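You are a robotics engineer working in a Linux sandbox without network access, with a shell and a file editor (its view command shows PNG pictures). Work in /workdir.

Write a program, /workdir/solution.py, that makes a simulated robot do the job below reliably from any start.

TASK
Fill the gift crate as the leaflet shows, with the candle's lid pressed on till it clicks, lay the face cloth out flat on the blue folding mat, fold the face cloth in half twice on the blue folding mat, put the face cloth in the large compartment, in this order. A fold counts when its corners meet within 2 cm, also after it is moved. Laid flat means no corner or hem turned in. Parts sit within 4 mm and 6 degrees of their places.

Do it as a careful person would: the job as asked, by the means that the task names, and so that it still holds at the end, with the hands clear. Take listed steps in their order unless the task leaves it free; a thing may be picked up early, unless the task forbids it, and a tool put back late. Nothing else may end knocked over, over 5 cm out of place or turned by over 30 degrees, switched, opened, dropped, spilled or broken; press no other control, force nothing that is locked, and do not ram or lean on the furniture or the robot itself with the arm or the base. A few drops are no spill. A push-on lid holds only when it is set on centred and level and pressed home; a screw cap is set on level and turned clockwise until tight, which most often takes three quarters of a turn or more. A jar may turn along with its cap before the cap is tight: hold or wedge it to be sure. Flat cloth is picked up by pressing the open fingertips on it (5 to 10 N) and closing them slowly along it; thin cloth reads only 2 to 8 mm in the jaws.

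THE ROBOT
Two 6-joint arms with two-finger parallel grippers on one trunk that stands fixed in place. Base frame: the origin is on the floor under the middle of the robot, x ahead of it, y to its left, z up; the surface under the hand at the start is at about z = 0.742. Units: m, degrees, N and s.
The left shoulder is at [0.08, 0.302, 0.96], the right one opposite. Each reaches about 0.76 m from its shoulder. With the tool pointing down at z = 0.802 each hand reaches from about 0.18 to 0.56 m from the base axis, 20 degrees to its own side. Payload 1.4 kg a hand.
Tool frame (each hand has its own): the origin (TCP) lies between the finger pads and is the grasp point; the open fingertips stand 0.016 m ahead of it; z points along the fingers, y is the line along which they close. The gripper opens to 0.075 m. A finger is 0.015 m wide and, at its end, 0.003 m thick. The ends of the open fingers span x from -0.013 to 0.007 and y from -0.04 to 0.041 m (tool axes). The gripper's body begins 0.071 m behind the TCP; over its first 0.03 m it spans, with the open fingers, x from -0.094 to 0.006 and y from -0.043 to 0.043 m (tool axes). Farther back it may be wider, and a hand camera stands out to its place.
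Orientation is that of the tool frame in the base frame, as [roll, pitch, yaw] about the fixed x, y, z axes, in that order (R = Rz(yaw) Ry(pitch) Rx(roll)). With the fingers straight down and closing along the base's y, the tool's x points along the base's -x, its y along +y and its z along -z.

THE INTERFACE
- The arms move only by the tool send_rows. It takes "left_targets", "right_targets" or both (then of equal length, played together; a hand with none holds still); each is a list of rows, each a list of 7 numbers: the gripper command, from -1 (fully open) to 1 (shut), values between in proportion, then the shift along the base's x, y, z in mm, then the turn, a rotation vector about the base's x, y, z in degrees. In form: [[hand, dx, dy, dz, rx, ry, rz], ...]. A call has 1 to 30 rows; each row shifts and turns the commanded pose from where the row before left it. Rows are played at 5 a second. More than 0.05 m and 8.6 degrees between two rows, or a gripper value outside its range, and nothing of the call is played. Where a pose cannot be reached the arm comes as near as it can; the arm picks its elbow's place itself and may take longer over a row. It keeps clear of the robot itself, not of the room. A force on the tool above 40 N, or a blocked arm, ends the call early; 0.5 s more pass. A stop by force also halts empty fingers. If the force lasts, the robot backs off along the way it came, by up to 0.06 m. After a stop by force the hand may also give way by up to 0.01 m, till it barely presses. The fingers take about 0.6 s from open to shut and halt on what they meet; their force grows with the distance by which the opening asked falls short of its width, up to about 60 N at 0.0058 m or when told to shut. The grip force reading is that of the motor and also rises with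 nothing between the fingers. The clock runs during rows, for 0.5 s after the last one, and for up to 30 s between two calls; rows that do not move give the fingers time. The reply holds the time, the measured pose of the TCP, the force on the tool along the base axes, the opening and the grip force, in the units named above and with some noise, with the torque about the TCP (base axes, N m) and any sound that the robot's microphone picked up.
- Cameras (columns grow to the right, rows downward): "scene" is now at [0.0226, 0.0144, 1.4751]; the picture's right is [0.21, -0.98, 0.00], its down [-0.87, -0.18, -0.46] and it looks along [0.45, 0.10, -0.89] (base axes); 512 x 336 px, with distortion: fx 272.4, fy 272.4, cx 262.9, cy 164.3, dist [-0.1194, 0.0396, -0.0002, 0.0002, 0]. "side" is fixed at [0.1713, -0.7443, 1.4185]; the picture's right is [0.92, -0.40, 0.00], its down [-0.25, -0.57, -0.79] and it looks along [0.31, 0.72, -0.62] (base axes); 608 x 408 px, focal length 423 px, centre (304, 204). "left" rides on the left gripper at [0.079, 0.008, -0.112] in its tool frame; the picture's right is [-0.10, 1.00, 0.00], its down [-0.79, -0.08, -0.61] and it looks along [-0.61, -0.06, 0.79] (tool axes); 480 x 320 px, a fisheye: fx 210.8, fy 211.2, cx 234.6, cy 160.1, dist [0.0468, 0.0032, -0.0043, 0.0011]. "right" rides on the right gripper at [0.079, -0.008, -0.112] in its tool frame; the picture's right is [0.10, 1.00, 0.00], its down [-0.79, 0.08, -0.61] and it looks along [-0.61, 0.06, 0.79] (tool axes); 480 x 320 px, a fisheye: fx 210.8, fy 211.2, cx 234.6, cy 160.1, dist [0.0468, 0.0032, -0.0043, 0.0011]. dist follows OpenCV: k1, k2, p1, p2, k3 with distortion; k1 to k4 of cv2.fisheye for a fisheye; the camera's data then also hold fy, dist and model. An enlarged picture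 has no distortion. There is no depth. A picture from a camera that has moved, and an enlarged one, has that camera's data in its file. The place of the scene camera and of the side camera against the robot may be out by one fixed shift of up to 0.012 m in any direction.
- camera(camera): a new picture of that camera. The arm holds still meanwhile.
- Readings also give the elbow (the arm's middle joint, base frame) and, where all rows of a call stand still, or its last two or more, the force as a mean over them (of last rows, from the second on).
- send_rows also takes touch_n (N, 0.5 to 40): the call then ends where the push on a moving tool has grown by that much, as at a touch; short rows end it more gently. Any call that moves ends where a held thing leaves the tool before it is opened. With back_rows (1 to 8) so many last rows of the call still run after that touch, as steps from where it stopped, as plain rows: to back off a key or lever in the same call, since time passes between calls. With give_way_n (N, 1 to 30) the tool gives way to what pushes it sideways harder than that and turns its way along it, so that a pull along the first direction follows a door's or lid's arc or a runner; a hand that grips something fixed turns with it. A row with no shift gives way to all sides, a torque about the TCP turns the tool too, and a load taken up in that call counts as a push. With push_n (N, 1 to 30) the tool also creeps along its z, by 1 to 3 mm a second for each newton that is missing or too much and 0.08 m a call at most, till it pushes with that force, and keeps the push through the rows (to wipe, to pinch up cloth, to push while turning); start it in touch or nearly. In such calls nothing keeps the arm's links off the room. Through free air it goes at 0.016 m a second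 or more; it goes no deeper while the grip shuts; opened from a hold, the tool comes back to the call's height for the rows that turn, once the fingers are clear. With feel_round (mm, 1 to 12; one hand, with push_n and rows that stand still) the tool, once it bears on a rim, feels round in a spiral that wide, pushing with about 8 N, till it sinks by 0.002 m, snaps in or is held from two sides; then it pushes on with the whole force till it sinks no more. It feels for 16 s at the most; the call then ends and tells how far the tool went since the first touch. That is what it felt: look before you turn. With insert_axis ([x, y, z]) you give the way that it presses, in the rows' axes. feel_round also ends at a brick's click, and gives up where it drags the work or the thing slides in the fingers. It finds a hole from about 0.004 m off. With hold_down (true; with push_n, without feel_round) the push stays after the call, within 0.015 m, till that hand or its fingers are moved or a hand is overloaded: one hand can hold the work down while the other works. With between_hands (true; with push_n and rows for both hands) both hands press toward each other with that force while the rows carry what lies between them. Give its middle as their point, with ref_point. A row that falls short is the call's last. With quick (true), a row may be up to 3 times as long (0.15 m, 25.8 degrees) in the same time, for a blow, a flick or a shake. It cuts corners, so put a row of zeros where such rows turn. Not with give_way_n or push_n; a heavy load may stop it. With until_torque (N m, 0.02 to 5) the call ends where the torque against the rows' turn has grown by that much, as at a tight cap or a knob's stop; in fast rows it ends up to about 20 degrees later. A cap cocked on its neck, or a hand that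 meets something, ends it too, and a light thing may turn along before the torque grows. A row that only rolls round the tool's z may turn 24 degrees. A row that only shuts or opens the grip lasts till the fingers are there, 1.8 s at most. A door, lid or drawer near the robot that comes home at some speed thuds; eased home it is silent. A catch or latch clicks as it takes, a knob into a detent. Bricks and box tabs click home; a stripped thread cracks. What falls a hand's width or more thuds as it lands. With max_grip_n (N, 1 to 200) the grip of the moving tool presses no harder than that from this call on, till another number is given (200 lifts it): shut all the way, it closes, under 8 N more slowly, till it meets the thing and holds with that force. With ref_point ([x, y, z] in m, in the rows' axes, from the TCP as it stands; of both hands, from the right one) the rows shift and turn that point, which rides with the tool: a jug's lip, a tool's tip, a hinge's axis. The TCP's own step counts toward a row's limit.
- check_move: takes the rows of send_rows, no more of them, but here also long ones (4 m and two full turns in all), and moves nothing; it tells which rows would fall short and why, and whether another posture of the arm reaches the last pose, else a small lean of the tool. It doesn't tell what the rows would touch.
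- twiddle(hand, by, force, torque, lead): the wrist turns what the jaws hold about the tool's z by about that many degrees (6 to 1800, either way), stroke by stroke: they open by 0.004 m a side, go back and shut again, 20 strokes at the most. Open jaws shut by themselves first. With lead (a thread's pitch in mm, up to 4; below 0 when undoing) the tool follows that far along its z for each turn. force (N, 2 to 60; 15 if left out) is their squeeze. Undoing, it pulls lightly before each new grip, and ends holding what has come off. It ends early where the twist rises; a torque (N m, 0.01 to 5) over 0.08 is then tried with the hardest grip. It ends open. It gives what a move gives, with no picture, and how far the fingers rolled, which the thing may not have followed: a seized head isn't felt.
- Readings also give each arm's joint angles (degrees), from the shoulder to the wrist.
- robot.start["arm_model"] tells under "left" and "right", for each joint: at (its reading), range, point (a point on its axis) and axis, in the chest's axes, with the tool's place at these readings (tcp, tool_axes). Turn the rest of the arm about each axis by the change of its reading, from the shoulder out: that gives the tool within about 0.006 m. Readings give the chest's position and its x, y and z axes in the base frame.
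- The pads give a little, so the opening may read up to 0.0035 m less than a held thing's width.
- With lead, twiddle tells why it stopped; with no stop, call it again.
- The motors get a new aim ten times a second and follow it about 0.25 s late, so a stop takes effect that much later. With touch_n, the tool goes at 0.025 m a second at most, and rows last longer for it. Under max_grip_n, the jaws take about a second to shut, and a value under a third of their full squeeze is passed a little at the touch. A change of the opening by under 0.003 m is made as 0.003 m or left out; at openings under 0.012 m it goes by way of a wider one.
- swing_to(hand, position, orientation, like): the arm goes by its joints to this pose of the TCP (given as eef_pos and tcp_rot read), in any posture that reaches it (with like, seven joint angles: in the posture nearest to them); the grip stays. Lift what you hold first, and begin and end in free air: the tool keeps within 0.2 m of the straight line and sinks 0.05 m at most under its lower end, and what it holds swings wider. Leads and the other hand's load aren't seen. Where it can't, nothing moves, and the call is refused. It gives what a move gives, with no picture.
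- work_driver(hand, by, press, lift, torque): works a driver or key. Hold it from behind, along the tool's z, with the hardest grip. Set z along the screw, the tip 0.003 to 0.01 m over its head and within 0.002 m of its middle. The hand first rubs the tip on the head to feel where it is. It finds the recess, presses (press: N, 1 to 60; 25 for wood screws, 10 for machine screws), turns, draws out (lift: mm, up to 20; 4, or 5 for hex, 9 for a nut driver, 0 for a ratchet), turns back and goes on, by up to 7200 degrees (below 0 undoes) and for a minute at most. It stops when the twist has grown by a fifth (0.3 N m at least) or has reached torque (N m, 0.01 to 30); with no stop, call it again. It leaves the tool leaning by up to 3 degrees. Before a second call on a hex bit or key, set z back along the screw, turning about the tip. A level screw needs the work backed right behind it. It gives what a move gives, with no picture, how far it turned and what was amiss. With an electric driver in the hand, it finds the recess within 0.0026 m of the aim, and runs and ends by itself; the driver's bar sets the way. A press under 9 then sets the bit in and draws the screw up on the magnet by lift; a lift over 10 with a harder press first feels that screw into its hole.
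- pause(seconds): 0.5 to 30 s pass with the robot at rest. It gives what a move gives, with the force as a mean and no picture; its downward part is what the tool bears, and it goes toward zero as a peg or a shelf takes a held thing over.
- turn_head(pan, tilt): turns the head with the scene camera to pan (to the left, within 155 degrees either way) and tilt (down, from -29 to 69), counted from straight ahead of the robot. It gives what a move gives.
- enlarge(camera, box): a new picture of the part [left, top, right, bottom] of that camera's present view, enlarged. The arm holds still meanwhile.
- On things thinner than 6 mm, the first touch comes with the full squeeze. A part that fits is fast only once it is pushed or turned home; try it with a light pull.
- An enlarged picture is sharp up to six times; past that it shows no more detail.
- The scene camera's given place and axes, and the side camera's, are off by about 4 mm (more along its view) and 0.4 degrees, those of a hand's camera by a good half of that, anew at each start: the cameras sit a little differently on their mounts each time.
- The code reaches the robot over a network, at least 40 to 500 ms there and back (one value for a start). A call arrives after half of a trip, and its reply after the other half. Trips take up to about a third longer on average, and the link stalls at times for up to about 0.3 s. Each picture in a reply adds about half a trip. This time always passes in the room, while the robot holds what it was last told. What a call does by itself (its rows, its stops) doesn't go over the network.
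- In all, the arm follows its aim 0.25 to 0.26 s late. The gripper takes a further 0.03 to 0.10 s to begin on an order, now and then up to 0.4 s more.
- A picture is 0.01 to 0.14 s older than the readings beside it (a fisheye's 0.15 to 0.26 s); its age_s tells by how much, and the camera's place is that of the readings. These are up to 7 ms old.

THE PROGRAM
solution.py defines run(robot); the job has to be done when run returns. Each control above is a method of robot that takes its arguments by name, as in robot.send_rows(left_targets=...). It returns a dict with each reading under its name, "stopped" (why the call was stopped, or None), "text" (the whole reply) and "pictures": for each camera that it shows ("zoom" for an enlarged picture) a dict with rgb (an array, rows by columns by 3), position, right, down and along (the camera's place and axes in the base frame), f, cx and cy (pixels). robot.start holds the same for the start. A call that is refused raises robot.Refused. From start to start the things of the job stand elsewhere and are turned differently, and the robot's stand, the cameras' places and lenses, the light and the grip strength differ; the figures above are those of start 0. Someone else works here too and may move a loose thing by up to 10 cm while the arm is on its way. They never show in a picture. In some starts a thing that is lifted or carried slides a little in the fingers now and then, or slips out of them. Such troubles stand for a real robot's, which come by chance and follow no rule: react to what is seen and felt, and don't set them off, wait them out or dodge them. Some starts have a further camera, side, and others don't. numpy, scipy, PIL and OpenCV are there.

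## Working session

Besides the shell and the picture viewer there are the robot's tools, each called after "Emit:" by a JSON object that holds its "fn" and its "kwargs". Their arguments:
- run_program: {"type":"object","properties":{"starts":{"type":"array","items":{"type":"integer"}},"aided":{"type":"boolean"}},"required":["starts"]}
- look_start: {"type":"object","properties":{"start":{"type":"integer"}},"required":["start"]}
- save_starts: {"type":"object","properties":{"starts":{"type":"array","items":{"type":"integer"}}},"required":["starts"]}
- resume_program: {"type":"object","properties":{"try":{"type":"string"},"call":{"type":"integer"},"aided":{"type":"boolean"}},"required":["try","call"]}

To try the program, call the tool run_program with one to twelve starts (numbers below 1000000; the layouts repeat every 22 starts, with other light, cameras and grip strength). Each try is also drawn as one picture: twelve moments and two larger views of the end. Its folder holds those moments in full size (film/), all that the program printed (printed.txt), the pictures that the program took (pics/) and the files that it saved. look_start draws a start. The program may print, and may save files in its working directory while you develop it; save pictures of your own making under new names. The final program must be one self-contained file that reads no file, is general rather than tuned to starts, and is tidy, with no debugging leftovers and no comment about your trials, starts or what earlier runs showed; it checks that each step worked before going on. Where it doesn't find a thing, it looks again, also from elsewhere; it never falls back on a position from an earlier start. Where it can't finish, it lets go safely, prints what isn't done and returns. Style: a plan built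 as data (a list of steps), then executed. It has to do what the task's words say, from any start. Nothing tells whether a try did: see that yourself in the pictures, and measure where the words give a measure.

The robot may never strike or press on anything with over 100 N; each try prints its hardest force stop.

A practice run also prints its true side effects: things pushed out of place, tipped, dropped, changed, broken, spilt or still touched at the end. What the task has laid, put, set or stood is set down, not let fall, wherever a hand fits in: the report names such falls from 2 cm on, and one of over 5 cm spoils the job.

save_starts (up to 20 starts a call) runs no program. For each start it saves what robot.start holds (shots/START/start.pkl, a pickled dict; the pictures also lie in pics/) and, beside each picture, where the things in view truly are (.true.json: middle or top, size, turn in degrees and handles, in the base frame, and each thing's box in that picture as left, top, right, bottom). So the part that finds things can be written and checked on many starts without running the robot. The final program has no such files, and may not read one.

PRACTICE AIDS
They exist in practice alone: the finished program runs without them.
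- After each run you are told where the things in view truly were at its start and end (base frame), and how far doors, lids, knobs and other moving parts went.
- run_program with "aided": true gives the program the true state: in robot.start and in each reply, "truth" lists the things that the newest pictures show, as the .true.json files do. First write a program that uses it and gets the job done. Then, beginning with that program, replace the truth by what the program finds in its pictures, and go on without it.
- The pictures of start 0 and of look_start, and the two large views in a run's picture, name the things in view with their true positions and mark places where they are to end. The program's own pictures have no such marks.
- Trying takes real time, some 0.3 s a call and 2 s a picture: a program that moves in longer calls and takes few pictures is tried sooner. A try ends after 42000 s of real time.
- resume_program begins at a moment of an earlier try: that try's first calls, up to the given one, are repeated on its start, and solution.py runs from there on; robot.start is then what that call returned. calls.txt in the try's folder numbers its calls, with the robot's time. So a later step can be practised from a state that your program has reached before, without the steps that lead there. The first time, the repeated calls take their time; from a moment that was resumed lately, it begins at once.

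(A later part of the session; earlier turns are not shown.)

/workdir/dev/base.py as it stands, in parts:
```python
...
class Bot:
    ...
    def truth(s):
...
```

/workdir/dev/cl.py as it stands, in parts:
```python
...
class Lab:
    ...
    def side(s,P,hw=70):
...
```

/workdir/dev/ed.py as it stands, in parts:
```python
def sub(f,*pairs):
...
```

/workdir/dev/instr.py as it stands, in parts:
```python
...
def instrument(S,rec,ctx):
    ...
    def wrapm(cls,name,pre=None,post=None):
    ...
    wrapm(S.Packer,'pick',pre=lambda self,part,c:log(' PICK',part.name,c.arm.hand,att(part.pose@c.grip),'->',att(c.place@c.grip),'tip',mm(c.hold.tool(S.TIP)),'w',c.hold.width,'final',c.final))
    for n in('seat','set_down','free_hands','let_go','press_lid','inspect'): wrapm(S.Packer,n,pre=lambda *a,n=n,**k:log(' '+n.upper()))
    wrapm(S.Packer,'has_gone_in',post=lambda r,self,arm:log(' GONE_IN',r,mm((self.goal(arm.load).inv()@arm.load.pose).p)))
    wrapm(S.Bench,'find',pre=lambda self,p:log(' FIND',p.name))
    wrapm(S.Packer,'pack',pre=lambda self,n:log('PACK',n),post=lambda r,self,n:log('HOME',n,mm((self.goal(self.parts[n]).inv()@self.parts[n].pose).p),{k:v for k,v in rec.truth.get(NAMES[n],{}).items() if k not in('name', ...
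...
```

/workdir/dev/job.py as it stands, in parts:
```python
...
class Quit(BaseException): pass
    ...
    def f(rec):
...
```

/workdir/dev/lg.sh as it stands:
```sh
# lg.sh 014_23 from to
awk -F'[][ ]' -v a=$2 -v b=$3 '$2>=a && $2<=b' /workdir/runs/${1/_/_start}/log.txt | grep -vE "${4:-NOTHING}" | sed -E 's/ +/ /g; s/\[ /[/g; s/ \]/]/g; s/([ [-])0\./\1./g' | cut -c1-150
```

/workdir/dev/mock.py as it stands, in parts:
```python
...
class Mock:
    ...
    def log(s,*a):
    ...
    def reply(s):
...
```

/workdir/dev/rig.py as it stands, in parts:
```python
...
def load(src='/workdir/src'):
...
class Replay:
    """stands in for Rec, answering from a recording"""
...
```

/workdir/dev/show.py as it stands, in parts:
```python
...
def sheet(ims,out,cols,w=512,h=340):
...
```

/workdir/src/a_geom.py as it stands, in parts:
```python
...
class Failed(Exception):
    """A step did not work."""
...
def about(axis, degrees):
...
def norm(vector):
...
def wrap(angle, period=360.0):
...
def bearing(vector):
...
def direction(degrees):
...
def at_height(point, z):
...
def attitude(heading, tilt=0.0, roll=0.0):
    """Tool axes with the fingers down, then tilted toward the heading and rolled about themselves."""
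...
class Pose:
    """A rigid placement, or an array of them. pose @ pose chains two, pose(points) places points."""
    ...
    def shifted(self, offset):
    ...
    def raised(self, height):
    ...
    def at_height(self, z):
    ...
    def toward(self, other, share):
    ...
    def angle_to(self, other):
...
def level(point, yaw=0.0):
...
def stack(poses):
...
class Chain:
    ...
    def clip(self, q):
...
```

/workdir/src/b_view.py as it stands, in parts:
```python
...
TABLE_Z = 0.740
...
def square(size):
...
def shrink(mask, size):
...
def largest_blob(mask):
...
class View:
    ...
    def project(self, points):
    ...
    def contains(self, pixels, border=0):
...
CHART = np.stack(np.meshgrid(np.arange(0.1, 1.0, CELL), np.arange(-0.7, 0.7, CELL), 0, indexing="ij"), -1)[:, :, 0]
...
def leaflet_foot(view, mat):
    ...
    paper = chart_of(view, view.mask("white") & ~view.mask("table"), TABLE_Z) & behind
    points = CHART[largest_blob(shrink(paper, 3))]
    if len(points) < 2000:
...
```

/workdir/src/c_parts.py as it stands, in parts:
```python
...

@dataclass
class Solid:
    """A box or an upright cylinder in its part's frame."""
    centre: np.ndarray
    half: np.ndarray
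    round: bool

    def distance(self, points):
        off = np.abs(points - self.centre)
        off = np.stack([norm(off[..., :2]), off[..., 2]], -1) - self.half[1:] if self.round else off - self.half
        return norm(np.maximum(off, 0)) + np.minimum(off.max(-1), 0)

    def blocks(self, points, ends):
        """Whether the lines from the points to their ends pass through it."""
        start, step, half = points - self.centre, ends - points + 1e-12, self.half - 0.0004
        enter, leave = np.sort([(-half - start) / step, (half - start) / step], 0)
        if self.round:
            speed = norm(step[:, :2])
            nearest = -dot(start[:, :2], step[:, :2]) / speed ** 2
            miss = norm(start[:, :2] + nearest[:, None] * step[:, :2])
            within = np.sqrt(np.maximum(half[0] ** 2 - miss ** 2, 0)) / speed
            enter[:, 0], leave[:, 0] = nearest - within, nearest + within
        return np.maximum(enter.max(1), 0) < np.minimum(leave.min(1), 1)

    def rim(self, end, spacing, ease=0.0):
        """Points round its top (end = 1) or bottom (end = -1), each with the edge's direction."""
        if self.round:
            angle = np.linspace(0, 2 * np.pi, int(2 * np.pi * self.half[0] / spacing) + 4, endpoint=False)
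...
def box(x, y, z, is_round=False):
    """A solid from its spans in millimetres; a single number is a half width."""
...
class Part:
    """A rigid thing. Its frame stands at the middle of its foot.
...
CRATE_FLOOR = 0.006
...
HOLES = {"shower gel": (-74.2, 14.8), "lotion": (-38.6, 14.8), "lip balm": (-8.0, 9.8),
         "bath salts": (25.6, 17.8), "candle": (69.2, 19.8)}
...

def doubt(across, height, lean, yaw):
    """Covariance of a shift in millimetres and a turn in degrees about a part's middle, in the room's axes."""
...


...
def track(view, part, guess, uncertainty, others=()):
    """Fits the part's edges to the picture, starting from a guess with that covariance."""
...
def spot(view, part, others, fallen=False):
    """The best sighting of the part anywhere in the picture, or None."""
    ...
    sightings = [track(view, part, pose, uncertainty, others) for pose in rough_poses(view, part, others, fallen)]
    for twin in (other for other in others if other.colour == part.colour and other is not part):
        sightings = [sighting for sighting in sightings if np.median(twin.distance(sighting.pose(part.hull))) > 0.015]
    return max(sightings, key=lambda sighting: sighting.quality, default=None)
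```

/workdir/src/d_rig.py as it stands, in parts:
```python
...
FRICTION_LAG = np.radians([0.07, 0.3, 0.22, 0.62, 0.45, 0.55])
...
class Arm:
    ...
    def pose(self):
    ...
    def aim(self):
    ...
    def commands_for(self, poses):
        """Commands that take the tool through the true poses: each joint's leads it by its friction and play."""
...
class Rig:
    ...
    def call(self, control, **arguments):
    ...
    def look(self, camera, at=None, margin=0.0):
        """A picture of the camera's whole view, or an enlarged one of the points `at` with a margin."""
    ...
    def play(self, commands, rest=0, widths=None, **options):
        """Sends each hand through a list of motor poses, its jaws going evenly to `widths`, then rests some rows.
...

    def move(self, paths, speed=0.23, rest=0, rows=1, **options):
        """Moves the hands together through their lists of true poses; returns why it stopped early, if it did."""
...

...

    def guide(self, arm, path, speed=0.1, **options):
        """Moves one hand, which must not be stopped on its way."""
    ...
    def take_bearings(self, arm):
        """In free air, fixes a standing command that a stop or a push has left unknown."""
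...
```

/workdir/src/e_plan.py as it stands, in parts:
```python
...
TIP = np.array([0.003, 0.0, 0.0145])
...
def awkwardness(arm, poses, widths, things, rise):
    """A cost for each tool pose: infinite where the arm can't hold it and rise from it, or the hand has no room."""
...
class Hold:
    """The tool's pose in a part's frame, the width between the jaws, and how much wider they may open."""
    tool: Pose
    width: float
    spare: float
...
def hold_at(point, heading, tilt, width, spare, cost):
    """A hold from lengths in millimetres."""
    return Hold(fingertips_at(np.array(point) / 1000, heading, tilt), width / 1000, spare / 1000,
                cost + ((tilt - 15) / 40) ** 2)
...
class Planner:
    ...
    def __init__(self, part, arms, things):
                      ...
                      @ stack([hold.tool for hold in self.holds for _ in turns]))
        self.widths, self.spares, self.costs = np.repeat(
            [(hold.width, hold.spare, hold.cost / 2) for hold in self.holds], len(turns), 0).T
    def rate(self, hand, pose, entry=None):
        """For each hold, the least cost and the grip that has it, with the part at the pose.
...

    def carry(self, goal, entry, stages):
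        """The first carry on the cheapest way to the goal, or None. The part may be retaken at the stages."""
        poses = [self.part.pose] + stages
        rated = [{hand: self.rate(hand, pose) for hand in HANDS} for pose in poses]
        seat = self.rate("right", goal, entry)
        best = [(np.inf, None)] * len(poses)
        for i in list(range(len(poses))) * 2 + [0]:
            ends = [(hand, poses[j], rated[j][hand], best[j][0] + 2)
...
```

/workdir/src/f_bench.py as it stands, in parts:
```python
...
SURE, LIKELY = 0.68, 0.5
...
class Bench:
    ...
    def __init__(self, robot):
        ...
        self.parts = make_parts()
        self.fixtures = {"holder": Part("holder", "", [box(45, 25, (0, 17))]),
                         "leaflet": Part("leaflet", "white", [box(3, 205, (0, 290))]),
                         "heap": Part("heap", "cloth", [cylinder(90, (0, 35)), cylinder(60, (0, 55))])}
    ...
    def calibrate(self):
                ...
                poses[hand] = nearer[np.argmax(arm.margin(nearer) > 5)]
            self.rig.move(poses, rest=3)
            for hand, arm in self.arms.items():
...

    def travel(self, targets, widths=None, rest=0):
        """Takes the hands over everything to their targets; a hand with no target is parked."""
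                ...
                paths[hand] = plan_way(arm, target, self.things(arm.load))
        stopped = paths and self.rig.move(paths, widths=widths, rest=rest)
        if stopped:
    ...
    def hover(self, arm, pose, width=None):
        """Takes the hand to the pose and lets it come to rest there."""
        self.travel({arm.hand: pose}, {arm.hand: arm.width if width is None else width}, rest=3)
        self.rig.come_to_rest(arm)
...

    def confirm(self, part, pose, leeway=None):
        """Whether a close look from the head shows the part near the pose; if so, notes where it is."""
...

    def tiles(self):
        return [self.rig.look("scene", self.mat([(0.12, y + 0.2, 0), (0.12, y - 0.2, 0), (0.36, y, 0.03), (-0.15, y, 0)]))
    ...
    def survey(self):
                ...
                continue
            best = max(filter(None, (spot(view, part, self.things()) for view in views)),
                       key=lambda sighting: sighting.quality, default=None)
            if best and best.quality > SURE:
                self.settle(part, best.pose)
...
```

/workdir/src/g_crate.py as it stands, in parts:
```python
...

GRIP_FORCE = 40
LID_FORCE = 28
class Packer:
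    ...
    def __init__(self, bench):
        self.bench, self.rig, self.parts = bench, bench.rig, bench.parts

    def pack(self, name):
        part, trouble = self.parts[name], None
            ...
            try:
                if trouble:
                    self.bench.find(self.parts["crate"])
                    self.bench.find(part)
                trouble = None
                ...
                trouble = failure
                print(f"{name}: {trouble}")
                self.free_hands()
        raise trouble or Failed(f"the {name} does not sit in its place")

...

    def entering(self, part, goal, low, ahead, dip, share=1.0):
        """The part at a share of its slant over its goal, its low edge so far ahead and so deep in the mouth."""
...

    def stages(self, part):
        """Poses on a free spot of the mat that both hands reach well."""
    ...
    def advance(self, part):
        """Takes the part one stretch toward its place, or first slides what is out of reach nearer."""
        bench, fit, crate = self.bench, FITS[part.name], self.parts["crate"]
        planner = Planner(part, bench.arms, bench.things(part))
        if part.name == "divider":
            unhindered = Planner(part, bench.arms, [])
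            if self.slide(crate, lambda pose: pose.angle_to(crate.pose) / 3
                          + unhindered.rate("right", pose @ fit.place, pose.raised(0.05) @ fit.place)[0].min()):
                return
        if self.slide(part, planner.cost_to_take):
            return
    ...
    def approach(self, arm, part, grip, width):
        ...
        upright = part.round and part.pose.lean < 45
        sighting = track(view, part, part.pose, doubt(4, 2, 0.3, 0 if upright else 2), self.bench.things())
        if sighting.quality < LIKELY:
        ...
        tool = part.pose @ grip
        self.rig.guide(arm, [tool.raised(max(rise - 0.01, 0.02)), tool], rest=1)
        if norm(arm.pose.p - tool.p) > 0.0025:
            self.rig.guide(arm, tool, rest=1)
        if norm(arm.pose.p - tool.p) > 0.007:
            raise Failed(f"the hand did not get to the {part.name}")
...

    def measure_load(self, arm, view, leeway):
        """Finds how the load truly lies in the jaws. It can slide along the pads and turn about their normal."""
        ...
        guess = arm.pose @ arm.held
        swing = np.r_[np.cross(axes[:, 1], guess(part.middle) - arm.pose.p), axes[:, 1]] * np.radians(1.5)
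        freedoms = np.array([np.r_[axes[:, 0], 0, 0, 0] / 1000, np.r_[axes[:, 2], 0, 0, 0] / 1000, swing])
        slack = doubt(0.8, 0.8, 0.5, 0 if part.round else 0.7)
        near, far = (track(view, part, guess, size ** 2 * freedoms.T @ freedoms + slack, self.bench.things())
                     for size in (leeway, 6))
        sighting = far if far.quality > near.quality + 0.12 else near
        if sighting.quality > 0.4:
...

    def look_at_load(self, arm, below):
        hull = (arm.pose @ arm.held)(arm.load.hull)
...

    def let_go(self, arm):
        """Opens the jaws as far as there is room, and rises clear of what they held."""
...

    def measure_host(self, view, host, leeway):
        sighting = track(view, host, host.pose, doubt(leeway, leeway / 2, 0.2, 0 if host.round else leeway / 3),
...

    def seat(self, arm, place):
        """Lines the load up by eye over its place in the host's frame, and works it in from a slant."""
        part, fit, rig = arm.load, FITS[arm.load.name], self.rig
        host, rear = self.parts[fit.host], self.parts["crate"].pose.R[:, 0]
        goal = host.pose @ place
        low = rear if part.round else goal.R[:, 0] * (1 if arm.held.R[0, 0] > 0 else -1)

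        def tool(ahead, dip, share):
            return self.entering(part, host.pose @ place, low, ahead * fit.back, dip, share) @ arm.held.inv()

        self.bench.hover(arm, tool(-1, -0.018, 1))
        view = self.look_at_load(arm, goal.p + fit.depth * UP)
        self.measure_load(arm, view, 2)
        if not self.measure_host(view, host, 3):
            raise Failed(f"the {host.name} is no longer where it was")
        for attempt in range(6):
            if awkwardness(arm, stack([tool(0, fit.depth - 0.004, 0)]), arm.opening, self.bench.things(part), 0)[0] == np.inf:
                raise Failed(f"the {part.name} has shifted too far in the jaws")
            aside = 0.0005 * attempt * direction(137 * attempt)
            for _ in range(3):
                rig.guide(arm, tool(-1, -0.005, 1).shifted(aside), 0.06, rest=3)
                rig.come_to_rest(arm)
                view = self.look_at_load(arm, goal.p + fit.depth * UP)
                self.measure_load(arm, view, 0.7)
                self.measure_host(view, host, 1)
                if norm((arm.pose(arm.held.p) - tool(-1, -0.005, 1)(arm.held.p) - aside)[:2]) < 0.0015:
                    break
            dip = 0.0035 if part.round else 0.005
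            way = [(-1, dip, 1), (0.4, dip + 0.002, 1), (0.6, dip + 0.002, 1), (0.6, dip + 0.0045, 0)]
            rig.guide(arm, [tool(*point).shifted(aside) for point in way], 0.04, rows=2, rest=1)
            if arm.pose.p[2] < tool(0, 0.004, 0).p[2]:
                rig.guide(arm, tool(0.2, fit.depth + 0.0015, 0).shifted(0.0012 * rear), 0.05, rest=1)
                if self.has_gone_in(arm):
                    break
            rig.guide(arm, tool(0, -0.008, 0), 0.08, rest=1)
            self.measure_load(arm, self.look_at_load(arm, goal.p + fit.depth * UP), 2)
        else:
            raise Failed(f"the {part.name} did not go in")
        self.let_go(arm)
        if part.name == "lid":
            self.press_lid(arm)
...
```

View /workdir/view/a.png

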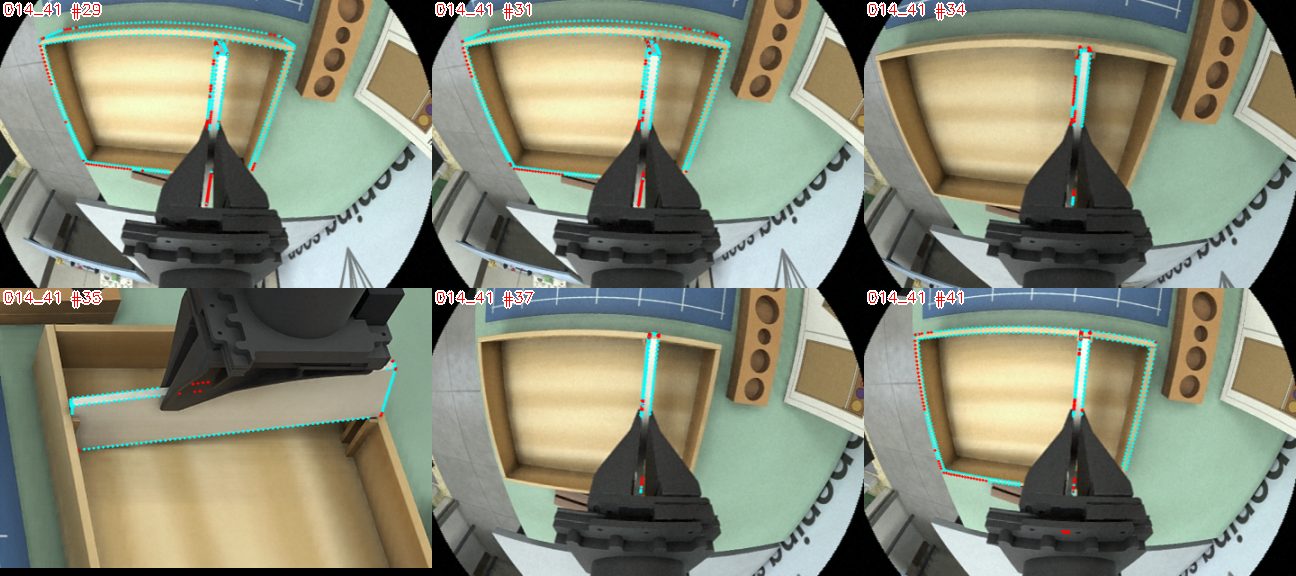

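```bash
cd /workdir && python dev/show.py 3 .85 014_22:21-23 014_23:21-23; bash dev/lg.sh 014_22 22 24 | grep -i divider; bash dev/lg.sh 014_23 22 31 | grep -i divider; cat dev/data.py | head -42
```

```text
6
[23 25s] spot divider False q .43 err [265.2 589.1 .] yaw 10.7 lean .0/0
[23 25s] spot divider False q .42 err [218.3 584.8 -.] yaw 11.1 lean .0/0
[23 25s] spot divider False q .70 err [.2 .2 -.3] yaw .3 lean .0/0
[23 25s] PACK divider
[23 25s] PICK divider right hd -5 tilt -0 -> hd 91 tilt -0 tip [-39. . 34.] w .006 final True
[23 24s] spot divider False q .77 err [314. 663.5 -.] yaw 24.3 lean .0/0
[23 24s] spot divider False q .67 err [287.7 661. .1] yaw 24.4 lean .0/0
[23 24s] spot divider False q .74 err [.7 .2 -.4] yaw -.5 lean .0/0
[23 24s] PACK divider
[23 24s] PRINT divider: there is no way to take the divider as it lies
[25 27s] FIND divider
[26 27s] track divider q .37 moved [-7.1 1.6 -.3] .8° err [306.9 665.1 -.3] yaw 25.1 lean .0/0
[29 27s] spot divider False q .57 err [293.2 662.4 -.1] yaw 25.0 lean .0/0
[29 27s] spot divider False q .59 err [286.9 661.5 -.] yaw 24.8 lean .0/0
[29 27s] spot divider False q .73 err [.7 .2 -.4] yaw -.5 lean .0/0
[30 27s] track divider q .79 moved [.3 -.4 -.6] .0° err [1. -.2 -1.] yaw -.5 lean .0/0
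[30 27s] PICK divider right hd -19 tilt 10 -> hd -90 tilt 10 tip [-37.1 . 34.] w .006 final True
import sys; sys.path.insert(0,'/workdir/dev')
from exp2 import *
import json
def survey(s):
    rec=Replay('/workdir/runs/006_start%d'%s); g,mat=setup(rec); V={}
    for i in range(3,34):
        name,k,r=rec.C[i]
        if r['pictures']:
            V[i]=g.place_camera(k['camera'],View(list(unpack(r)['pictures'].values())[0],g.gains[k['camera']])); V[i].cam=k['camera']
    return g,mat,V,rec.truth
def layout(i):
    T={}
    for f in glob.glob(f'/workdir/shots/{i}/pics/*.true.json'):
        j=json.load(open(f))
        for t in (j if isinstance(j,list) else j['things']): T[t['name']]=t
    return T
def rect(v,O,U,V,ur,vr,s,step=10):
    u,w=np.meshgrid(np.arange(ur[0]*s,ur[1]*s)/s,np.arange(vr[0]*s,vr[1]*s)/s)
    px=v.project(O+u[...,None]*U/1000+w[...,None]*V/1000).astype(np.float32)
    im=(np.clip(cv2.remap(v.rgb,px[...,0],px[...,1],cv2.INTER_CUBIC),0,1)*255).astype(np.uint8)
    for x in range(ur[0],ur[1]):
        if x%step==0:
            cv2.putText(im,str(x),(int((x-ur[0])*s)-8,10),0,.35,(255,0,0))
            for y in range(vr[0],vr[1]):
                if y%step==0: cv2.drawMarker(im,(int((x-ur[0])*s),int((y-vr[0])*s)),(255,0,0),0,5); cv2.putText(im,str(y),(0,int((y-vr[0])*s)+3),0,.35,(255,0,0))
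    return im
def save(rows,f='/workdir/view/a.png'):
    R=[]
    for r in rows:
        h=max(i.shape[0] for i in r); R.append(np.hstack([np.pad(i,((0,h-i.shape[0]),(0,4),(0,0))) for i in r]))
    w=max(i.shape[1] for i in R); cv2.imwrite(f,np.vstack([np.pad(i,((0,4),(0,w-i.shape[1]),(0,0))) for i in R])[...,::-1])
NAMES={'crate':'gift crate','divider':'crate divider','insert':'cork insert','shower gel':'shower gel bottle','lotion':'lotion bottle','lip balm':'lip balm stick','bath salts':'bath salts jar','candle':'travel candle','lid':'candle lid'}
def true_pose(T,n):
    t=T[NAMES[n]]; return level(at_height(t['centre'],t['foot_top_z'][0]),t['yaw']+90*(n=='crate'))
def overlay(v,part,pose,others=(),im=None):
    if im is None: im=(np.clip(v.rgb,0,1)*255).astype(np.uint8).copy()
    others=[o for o in others if o is not part and o.pose is not None]
    p,_=part.edges(pose,v.pose.p,others); u=v.project(p); u=u[v.contains(u,4)&~v.lookup(v.fingers,u)]
    sl,gaps=edge_profiles(v,part,pose,others,np.zeros((6,6)))
    if sl is None: return im
    for (x,y),g in zip(u,gaps[:,gaps.shape[1]//2]): cv2.circle(im,(int(x*8+.5),int(y*8+.5)),6,(0,255,255) if abs(g)<1.3 else (255,0,0),-1,cv2.LINE_AA,3)
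    return im
```

View /workdir/view/a.png

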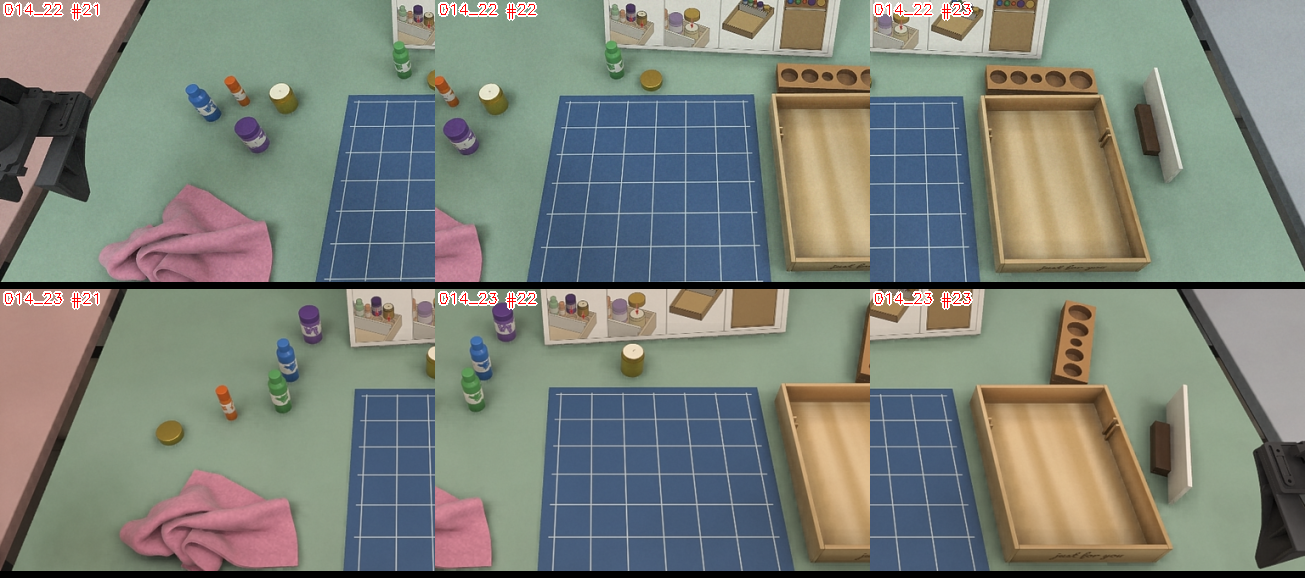

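```bash
cd /workdir/dev && python - <<'E'
from tr import *
ims=[]
for s in (22,23,24,25,26,27,29,32,35,38,41,43):
    rec=Replay('/workdir/runs/014_start%d'%s); b=Bench(rec); b.find_mat(); f=b.fixtures['leaflet'].pose
    print(s,f and (f.p-b.mat.p).round(3),f and round(f.yaw),[ (k,(np.array(t.get('centre',t.get('top')))-b.mat.p).round(3),t.get('yaw')) for k,t in rec.truth.items() if 'leaf' in k])
    v=b.rig.head; im=(np.clip(v.rgb,0,1)*255).astype(np.uint8).copy()
    if f:
        for u in v.project(f(b.fixtures['leaflet'].hull)): cv2.circle(im,tuple(int(x) for x in u),1,(255,0,0),-1)
    ims.append((s,im))
sheet(ims,'/workdir/view/a.png',3,460,302)
E
```

```text
22 [ 0.27  -0.121 -0.002] -3 []
23 [ 0.286 -0.057 -0.002] 5 []
24 [ 0.267  0.034 -0.002] 5 []
25 [ 0.291 -0.141 -0.002] 5 []
26 [ 0.279  0.011 -0.002] 9 []
27 [ 0.269 -0.025 -0.002] 1 []
29 [ 0.302 -0.054 -0.002] 2 []
32 [ 0.26   0.159 -0.002] 2 []
35 [ 0.247  0.038 -0.002] 4 []
38 [ 0.26  -0.057 -0.002] 0 []
41 [ 0.282 -0.054 -0.002] 2 []
43 [ 0.238 -0.083 -0.002] 6 []
```

View /workdir/view/a.png

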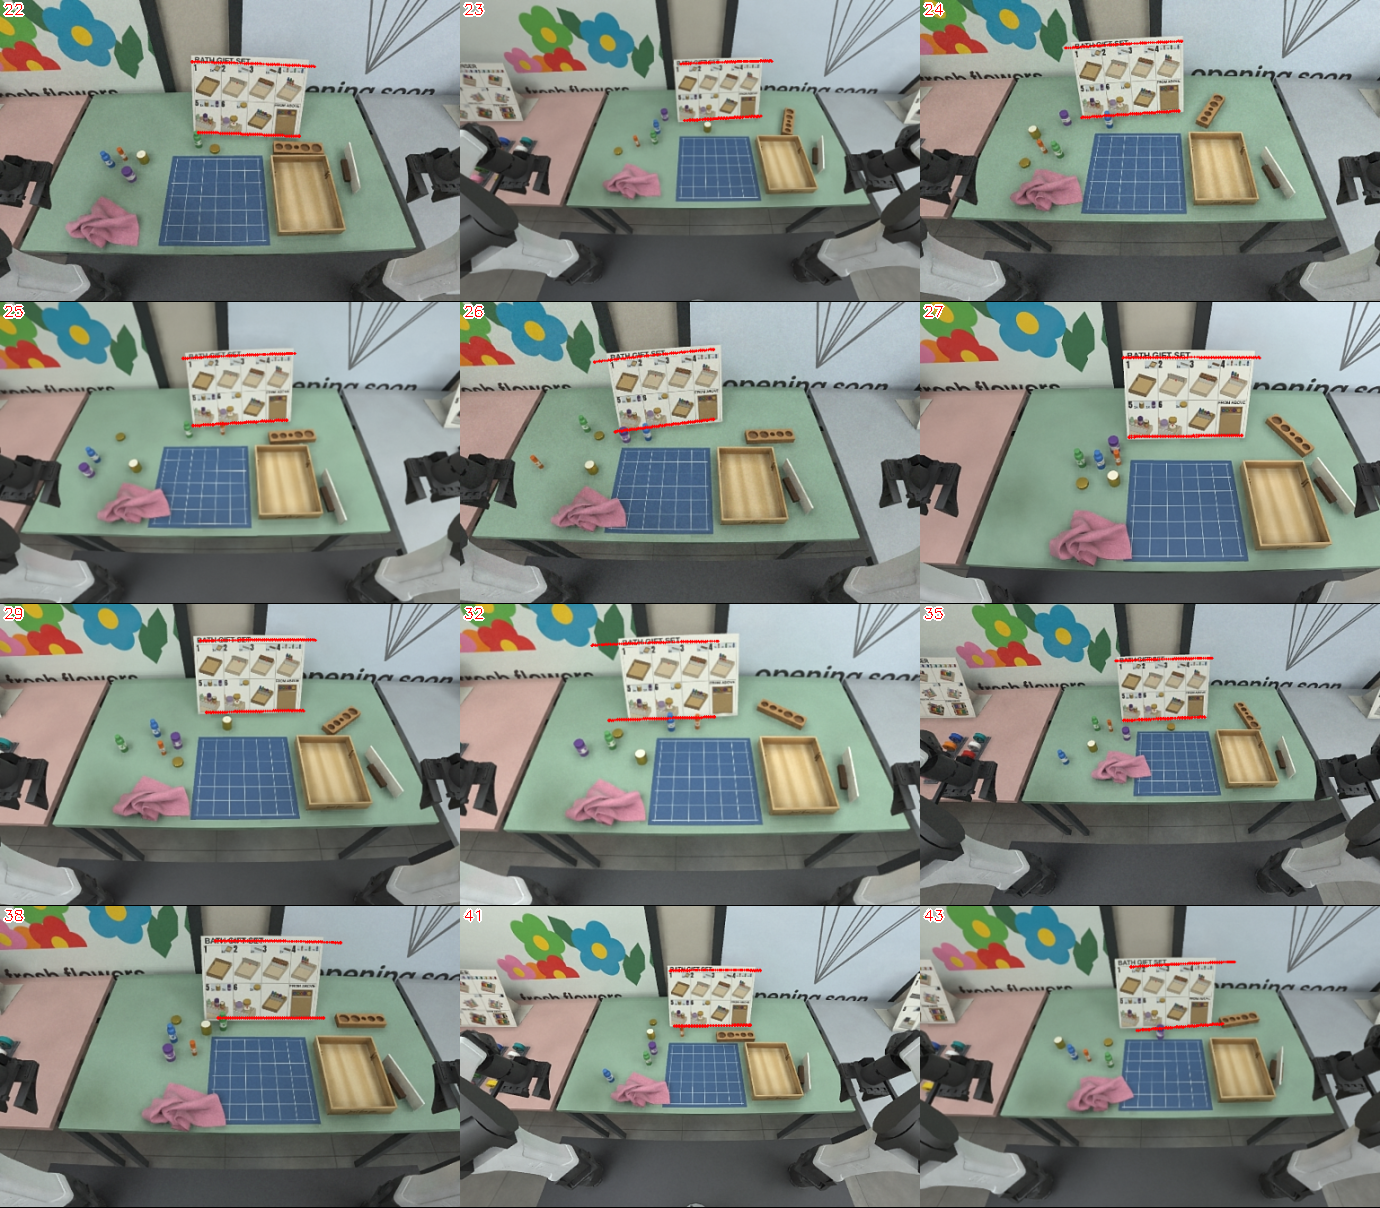

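```bash
cd /workdir/dev && cp -r ../src ../src_014 && python - <<'E'
from ed import sub
sub('src/b_view.py',
('    points = CHART[largest_blob(shrink(paper, 3))]',None),
'''    paper = largest_blob(shrink(paper, 3))
    if paper.sum() < 2000:
        return None
    columns = np.flatnonzero(paper.any(0))
    front, yaws = CHART[paper.argmax(0)[columns], columns], np.arange(-20, 21)
    depths = np.array([front @ direction(yaw) for yaw in yaws])
    in_line = np.abs(depths[:, None] - depths[..., None]) < 0.003
    best, middle = np.unravel_index(in_line.sum(-1).argmax(), depths.shape)
    edge = front[np.abs(depths[best] - depths[best, middle]) < 0.008]
    return level(at_height((edge[0] + edge[-1]) / 2, TABLE_Z), yaws[best])
''')
sub('src/c_parts.py',
'''    for twin in (other for other in others if other.colour == part.colour and other is not part):
''','''    sightings = [sighting for sighting in sightings if view.contains(view.project(sighting.pose(part.hull))).mean() > 0.85]
    for twin in (other for other in others if other.colour == part.colour and other is not part):
''')
sub('src/d_rig.py',
('    def move(self, paths,','    def guide('),
'''    def move(self, paths, speed=0.23, ease=0, rows=1, **options):
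        """Moves the hands together through their lists of true poses; returns why it stopped early, if it did.

        The end is drawn out over `ease` more rows, since joints that stop at speed swing past their aim and stick.
        """
        paths = {hand: [self.arms[hand].aim] + (path if isinstance(path, list) else [path])
                 for hand, path in paths.items()}
        poses = {hand: path[:1] for hand, path in paths.items()}
        for leg in range(1, max(len(path) for path in paths.values())):
            ends = {hand: (path[min(leg - 1, len(path) - 1)], path[min(leg, len(path) - 1)])
                    for hand, path in paths.items()}
            count = int(np.ceil(max(max(norm(b.p - a.p) / (0.2 * speed), a.angle_to(b) / 8, rows)
                                    for a, b in ends.values())))
            for hand, (a, b) in ends.items():
                poses[hand] += [a.toward(b, i / count) for i in range(1, count + 1)]
        for way in poses.values() if ease else ():
            end = way[-1]
            for i in range(max(1, len(way) - 3), len(way)):
                way[i] = way[i - 1].toward(way[i], 0.7)
            way += [end.toward(way[-1], (i / ease) ** 2.5) for i in reversed(range(ease))]
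        return self.play({hand: self.arms[hand].commands_for(way[1:]) for hand, way in poses.items()}, **options)

    def come_to_rest(self, arm):
        """In free air, waits for the joints to catch up, and notes how far friction keeps them behind."""
        if (np.abs(arm.lag) > FRICTION_LAG + 0.025).any():
            self.call("pause", seconds=0.7)
        arm.lags[arm.sense, range(6)] += 0.25 * np.clip(arm.lag - arm.lags[arm.sense, range(6)], -0.003, 0.003)

''')
sub('src/e_plan.py',
'''    """The tool's pose in a part's frame, the width between the jaws, and how much wider they may open."""
    tool: Pose
''','''    """The tool's pose and tilt in a part's frame, the width between the jaws, and how much wider they may open."""
    tool: Pose
    tilt: float
''',
'heading, tilt), width / 1000, spare / 1000,','heading, tilt), tilt, width / 1000, spare / 1000,',
'''        self.widths, self.spares, self.costs''','''        self.tilts = np.array([hold.tilt for hold in self.holds])
        self.widths, self.spares, self.costs''',
'''    def carry(self, goal, entry, stages):
        """The first carry on the cheapest way to the goal, or None. The part may be retaken at the stages."""
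''','''    def carry(self, goal, entry, tilts, stages):
        """The first carry on the cheapest way to the goal, or None.

        The part may be retaken at the stages; its last hold should be tilted within the given span.
        """
''',
'''        seat = self.rate("right", goal, entry)
''','''        seat = self.rate("right", goal, entry)
        seat[0][:] += 2 * np.abs(self.tilts - np.clip(self.tilts, *tilts))
''')
sub('src/f_bench.py',
'''        self.fixtures = {"holder":''','''        self.fixtures = {"trunk": Part("trunk", "", [box((0, 168), 260, (700, 1000))], pose=Pose()),
                         "holder":''',
'[box(3, 205, (0, 290))]','[box(3, 210, (0, 300))]',
'self.rig.move(poses, rest=3)','self.rig.move(poses, ease=4)',
'def travel(self, targets, widths=None, rest=0):','def travel(self, targets, widths=None, ease=0):',
'widths=widths, rest=rest)','ease=ease, widths=widths)',
'else width}, rest=3)','else width}, ease=4)',
('    def confirm(self, part, pose, leeway=None):','    def tiles('),
'''    def confirm(self, part, *poses, leeway=None):
        """Whether a close look from the head shows the part near one of the poses; if so, notes where it is."""
        view = self.rig.look("scene", poses[0](part.hull), 0.035)
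        leeway = doubt(5, 1, 0, 0 if part.round and poses[0].lean < 45 else 4) if leeway is None else leeway
        sighting = best_of(track(view, part, pose, leeway, self.things()) for pose in poses)
        if sighting.quality > LIKELY:
            self.settle(part, sighting.pose)
        return sighting.quality > LIKELY

''',
'''            best = max(filter(None, (spot(view, part, self.things()) for view in views)),
                       key=lambda sighting: sighting.quality, default=None)
''','''            best = best_of(spot(view, part, self.things()) for view in views)
''')
sub('src/c_parts.py',
'''def doubt(across''','''def best_of(sightings):
    return max(filter(None, sightings), key=lambda sighting: sighting.quality, default=None)


def doubt(across''',
'    return max(sightings, key=lambda sighting: sighting.quality, default=None)','    return best_of(sightings)')
sub('src/g_crate.py',
('@dataclass\nclass Fit:','GRIP_FORCE = 40'),
'''@dataclass
class Fit:
    """Where a part belongs in its host's frame, how deep its seat is, how the hand may be tilted, and the way in.

    Each point of the way says how far the part's low edge is ahead of the side of the mouth and how deep in it,
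    in millimetres, and the part's slant and yaw in degrees. The low edge dips in short of that side and is pushed
    against it, which the soft wrist allows; then the part is brought level.
    """
    host: str
    place: Pose
    depth: float
    tilts: tuple
    way: tuple


FITS = {
    "divider": Fit("crate", level((0.066, 0, CRATE_FLOOR), 90), 0.040, (-20, 30),
                   ((-2, 6, 5, 0), (6, 7, 5, 0), (6, 9, 1.5, 0), (6, 10, -1, 0),
                    (6, 11, -1.5, 1.2), (6, 12, -2, -1.2), (3, 15, -1, 0))),
    "insert": Fit("crate", level((0.1022, 0, CRATE_FLOOR), -90), 0.040, (0, 45),
                  ((-4, 6, 5, 0), (4, 7, 5, 0), (4, 9, 1.5, 0), (3, 13, -1, 0))),
    "lid": Fit("candle", Pose((0, 0, 0.033)), 0.011, (15, 35), ((-3, 3.5, -12, 0), (2, 5, -12, 0), (2, 8, 0, 0))),
    **{name: Fit("insert", Pose((x / 1000, 0, 0.012)), 0.014, (30, 40),
                 ((-0.15 * radius, 3.5, 18, 0), (2, 5.5, 18, 0), (3, 5.5, 18, 0), (3, 8, 0, 0)))
       for name, (x, radius) in HOLES.items()}}

''',
'''                if trouble:
                    self.bench.find''','''                if trouble:
                    self.free_hands()
                    self.bench.find''',
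'''                print(f"{name}: {trouble}")
                self.free_hands()
''','''                print(f"{name}: {trouble}")
''',
('    def entering(','    def stages('),
'''    def entering(self, part, goal, onward, ahead, dip, slant, yaw=0):
        """The part's pose at a point of its way into the goal."""
        fit = FITS[part.name]
        turn = about(UP, yaw) @ about(np.cross(UP, onward), slant)
        edge = onward * part.half[0] * np.sign(fit.way[0][2])
        return Pose(goal.p + (fit.depth - dip / 1000) * UP + ahead / 1000 * onward + edge - turn @ edge, turn @ goal.R)

    def is_home(self, part):
        off, top = self.goal(part).inv() @ part.pose, 2 * part.middle
        turn = 0 if part.round else abs(wrap(off.yaw, 180 if part.name == "divider" else 360))
        return norm(off(top) - top) < 0.0045 and abs(off.p[2]) < 0.003 and max(off.lean, turn) < 4

''',
'doubt(4, 2, 0.3, 0 if upright else 2)','doubt(4, 4 if part.round else 2, 0.3, 0 if upright else 2)',
'''tool], rest=1)
        if norm(arm.pose.p - tool.p) > 0.0025:
            self.rig.guide(arm, tool, rest=1)
''','''tool], ease=3)
''',
'''        swing = np.r_[np.cross(axes[:, 1], guess(part.middle) - arm.pose.p), axes[:, 1]] * np.radians(1.5)
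''','''        swing = np.r_[np.cross(axes[:, 1], guess(part.middle) - arm.pose.p), axes[:, 1]] * np.radians(1)
''',
('        slack = doubt(0.8','        sighting = far if'),
'''        slack = doubt(slack, slack, 0.6 * slack, 0 if part.round else slack)
        near, far = (track(view, part, guess, freedoms.T @ np.diag(np.square(sizes)) @ freedoms + slack, self.bench.things())
                     for sizes in (np.multiply(leeway, (1, 1, 1.5)), np.minimum(np.multiply(leeway, (3, 3, 9)), 9)))
''',
'def measure_load(self, arm, view, leeway):','def measure_load(self, arm, view, leeway, slack=0.8):',
('    def look_at_load(','    def let_go('),
'''    def sight(self, arm, place, leeway, host=None):
        """Measures the load in the jaws, and the host under it. Returns whether the host is where it was."""
        part, things, found = arm.load, self.bench.things(), True
        hull = (arm.pose @ arm.held)(part.hull)
        around = place.p + np.array([(x, y, 0.012) for x in (-0.025, 0.025) for y in (-0.045, 0.045)])
        view = self.rig.look(arm.hand, np.r_[hull, around] if part.round else None, 0.01)
        edge_on = part.name == "divider"
        self.measure_load(arm, view, 0 if edge_on else leeway)
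        if host:
            uncertainty = doubt(1.5 * leeway, 0.75 * leeway, 0.2, 0 if host.round else leeway / 2)
            sighting = track(view, host, host.pose, uncertainty, things)
            found = sighting.quality > LIKELY
            if found:
                self.bench.settle(host, sighting.pose)
        if edge_on:
            view = self.rig.look("scene", np.r_[hull, place(part.hull)], 0.04)
            if host and found:
                view.pose = host.pose @ track(view, host, host.pose, doubt(2, 0, 0, 0.5), things).pose.inv() @ view.pose
            self.measure_load(arm, view, max(leeway, 1.5), slack=0.3 if host else 1.5)
        return found

    def set_down(self, arm, place):
        self.bench.hover(arm, place.raised(0.02) @ arm.held.inv())
        self.sight(arm, place, 1.5)
        self.rig.guide(arm, [place.raised(height) @ arm.held.inv() for height in (0.012, -0.0005)], 0.05, ease=2)
        self.let_go(arm)

''',
('    def measure_host(',None),
'''    def seat(self, arm, place):
        """Lines the load up by eye over its place in the host's frame, and works it in from a slant."""
        part, fit, rig = arm.load, FITS[arm.load.name], self.rig
        host, rear = self.parts[fit.host], self.parts["crate"].pose.R[:, 0]
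        onward = rear if part.round else (host.pose @ place).R[:, 0] * (1 if arm.held.R[0, 0] > 0 else -1)
        back, _, slant, _ = fit.way[0]

        def tool(*point):
            return self.entering(part, host.pose @ place, onward, *point) @ arm.held.inv()

        def sunk():
            self.sight(arm, host.pose @ place, 1 if part.round else 2, host)
            off = (host.pose @ place).inv() @ part.pose
            high = off.p[2] + (0 if part.round else abs(off.R[2, 0]) * part.half[0])
            return (fit.depth - high) * (norm(off.p[:2]) < 0.008)

        self.bench.hover(arm, tool(back, -18, slant))
        if not self.sight(arm, host.pose @ place, 2, host):
            raise Failed(f"the {host.name} is no longer where it was")
        for attempt in range(6):
            last = stack([tool(0, 1000 * fit.depth - 4, 0)])
            if awkwardness(arm, last, arm.opening, self.bench.things(part), 0)[0] == np.inf:
                raise Failed(f"the {part.name} has shifted too far in the jaws")
            aside = 0.0004 * attempt * direction(137 * attempt)
            for _ in range(3):
                rig.guide(arm, tool(back, -5, slant).shifted(aside), 0.06, ease=3)
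                rig.come_to_rest(arm)
                self.sight(arm, host.pose @ place, 0.7, host)
                if norm((part.pose.p - tool(back, -5, slant)(arm.held.p) - aside)[:2]) < 0.0015:
                    break
            rig.guide(arm, [tool(*point).shifted(aside) for point in fit.way], 0.04, rows=2, rest=1)
            if sunk() > 0.003:
                rig.guide(arm, tool(0.5, 1000 * fit.depth + 1.5, 0).shifted(0.0012 * rear), 0.05, ease=2)
                if sunk() > fit.depth - 0.006:
                    break
            rig.guide(arm, arm.aim.raised(tool(0, -10, 0).p[2] - arm.aim.p[2]), 0.08, ease=2)
            self.sight(arm, host.pose @ place, 2, host)
        else:
            raise Failed(f"the {part.name} did not go in")
        self.let_go(arm)
        self.inspect(part)

    def press(self, part, force):
        """Presses on the part's top with shut fingertips, toward its high side. Returns whether it clicked."""
        arm = self.bench.arms["right"]
        top = part.pose(2 * part.middle) - 0.07 * at_height(part.pose.R[:, 2], 0)
        out = bearing(top - arm.chain.base)
        axes = [attitude(out, tilt, roll) for tilt in range(10, 41, 5) for roll in range(-90, 91, 30)]
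        tools = stack([Pose(top - R @ TIP, R) for R in axes])
        things = self.bench.things(part, self.parts["candle"])
        tool = tools[np.argmin(awkwardness(arm, tools.raised(-0.008), 0, things, 0.03) + 20 * tools.R[:, 2, 2])]
        self.approach(arm, part, part.pose.inv() @ tool, 0.0)
        tool = arm.aim
        self.rig.play({arm.hand: []}, 12, push_n=force, insert_axis=[0, 0, -1])
        clicked = "click" in self.rig.reply["text"]
        self.rig.move({arm.hand: tool.raised(0.05)}, 0.1)
        self.rig.take_bearings(arm)
        self.inspect(part)
        return clicked

    def inspect(self, part):
        """With the hands out of the way, finds how the part and all that it sits in truly lie."""
        self.bench.travel({})
        guesses, lean = [part.pose], 0
        if part.name in FITS:
            self.inspect(self.parts[FITS[part.name].host])
            guesses, lean = [self.goal(part), part.pose], 1.5
        if not self.bench.confirm(part, *guesses, leeway=doubt(2, lean, lean, 0 if part.round else 1)):
            raise Failed(f"the {part.name} is not seen in its place")
''',
'''        bench, fit, crate = self.bench, FITS[part.name], self.parts["crate"]
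''','''        bench, fit, crate = self.bench, FITS[part.name], self.parts["crate"]
        off = self.goal(part).inv() @ part.pose
        if part.round and norm(off.p[:2]) < 0.005 and off.p[2] < fit.depth - 0.004 and part not in self.pressed:
            self.pressed.add(part)
            self.press(part, 8)
            return
        self.pressed.discard(part)
''',
'''bench, bench.rig, bench.parts
''','''bench, bench.rig, bench.parts
        self.pressed = set()
''')
sub('dev/instr.py',
"'let_go','press_lid','inspect')","'let_go','press')",
("    wrapm(S.Packer,'has_gone_in'","    wrapm(S.Bench,'find'"),
'''    def rel(r,self,arm,place,lee,host=None):
        if host: o=self.goal(arm.load).inv()@arm.load.pose; log('   rel',mm(self.goal(arm.load).R@o.p),'lean %.1f'%o.lean,'' if arm.load.round else 'yaw %.1f'%S.wrap(o.yaw,180))
    wrapm(S.Packer,'sight',post=rel)
    wrapm(S.Rig,'come_to_rest',pre=lambda self,a:print(a.hand[0],*a.sense,*np.degrees(a.lag).round(3),*np.degrees(a.lags[a.sense,range(6)]).round(3),*mm(a.pose.p-a.aim.p),file=open('lags.txt','a')))
''')
E
python mock.py 0 2>&1 | cut -c1-150 | tail -50
```

```text
Traceback (most recent call last):
  File "/workdir/dev/mock.py", line 59, in <module>
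    for i in range(22): dry(i,False,float(sys.argv[1]))
                        ~~~^^^^^^^^^^^^^^^^^^^^^^^^^^^^
  File "/workdir/dev/mock.py", line 53, in dry
    for n in('divider','insert','lip balm','lotion','shower gel','candle','bath salts','lid'): k.pack(n)
                                                                                               ~~~~~~^^^
  File "/workdir/dev/instr.py", line 31, in g
    r=f(self,*a,**k)
  File "/workdir/src/g_crate.py", line 52, in pack
    self.advance(part)
    ~~~~~~~~~~~~^^^^^^
  File "/workdir/src/g_crate.py", line 107, in advance
    carry = planner.carry(goal, entry, self.stages(part))
TypeError: Planner.carry() missing 1 required positional argument: 'stages'
```

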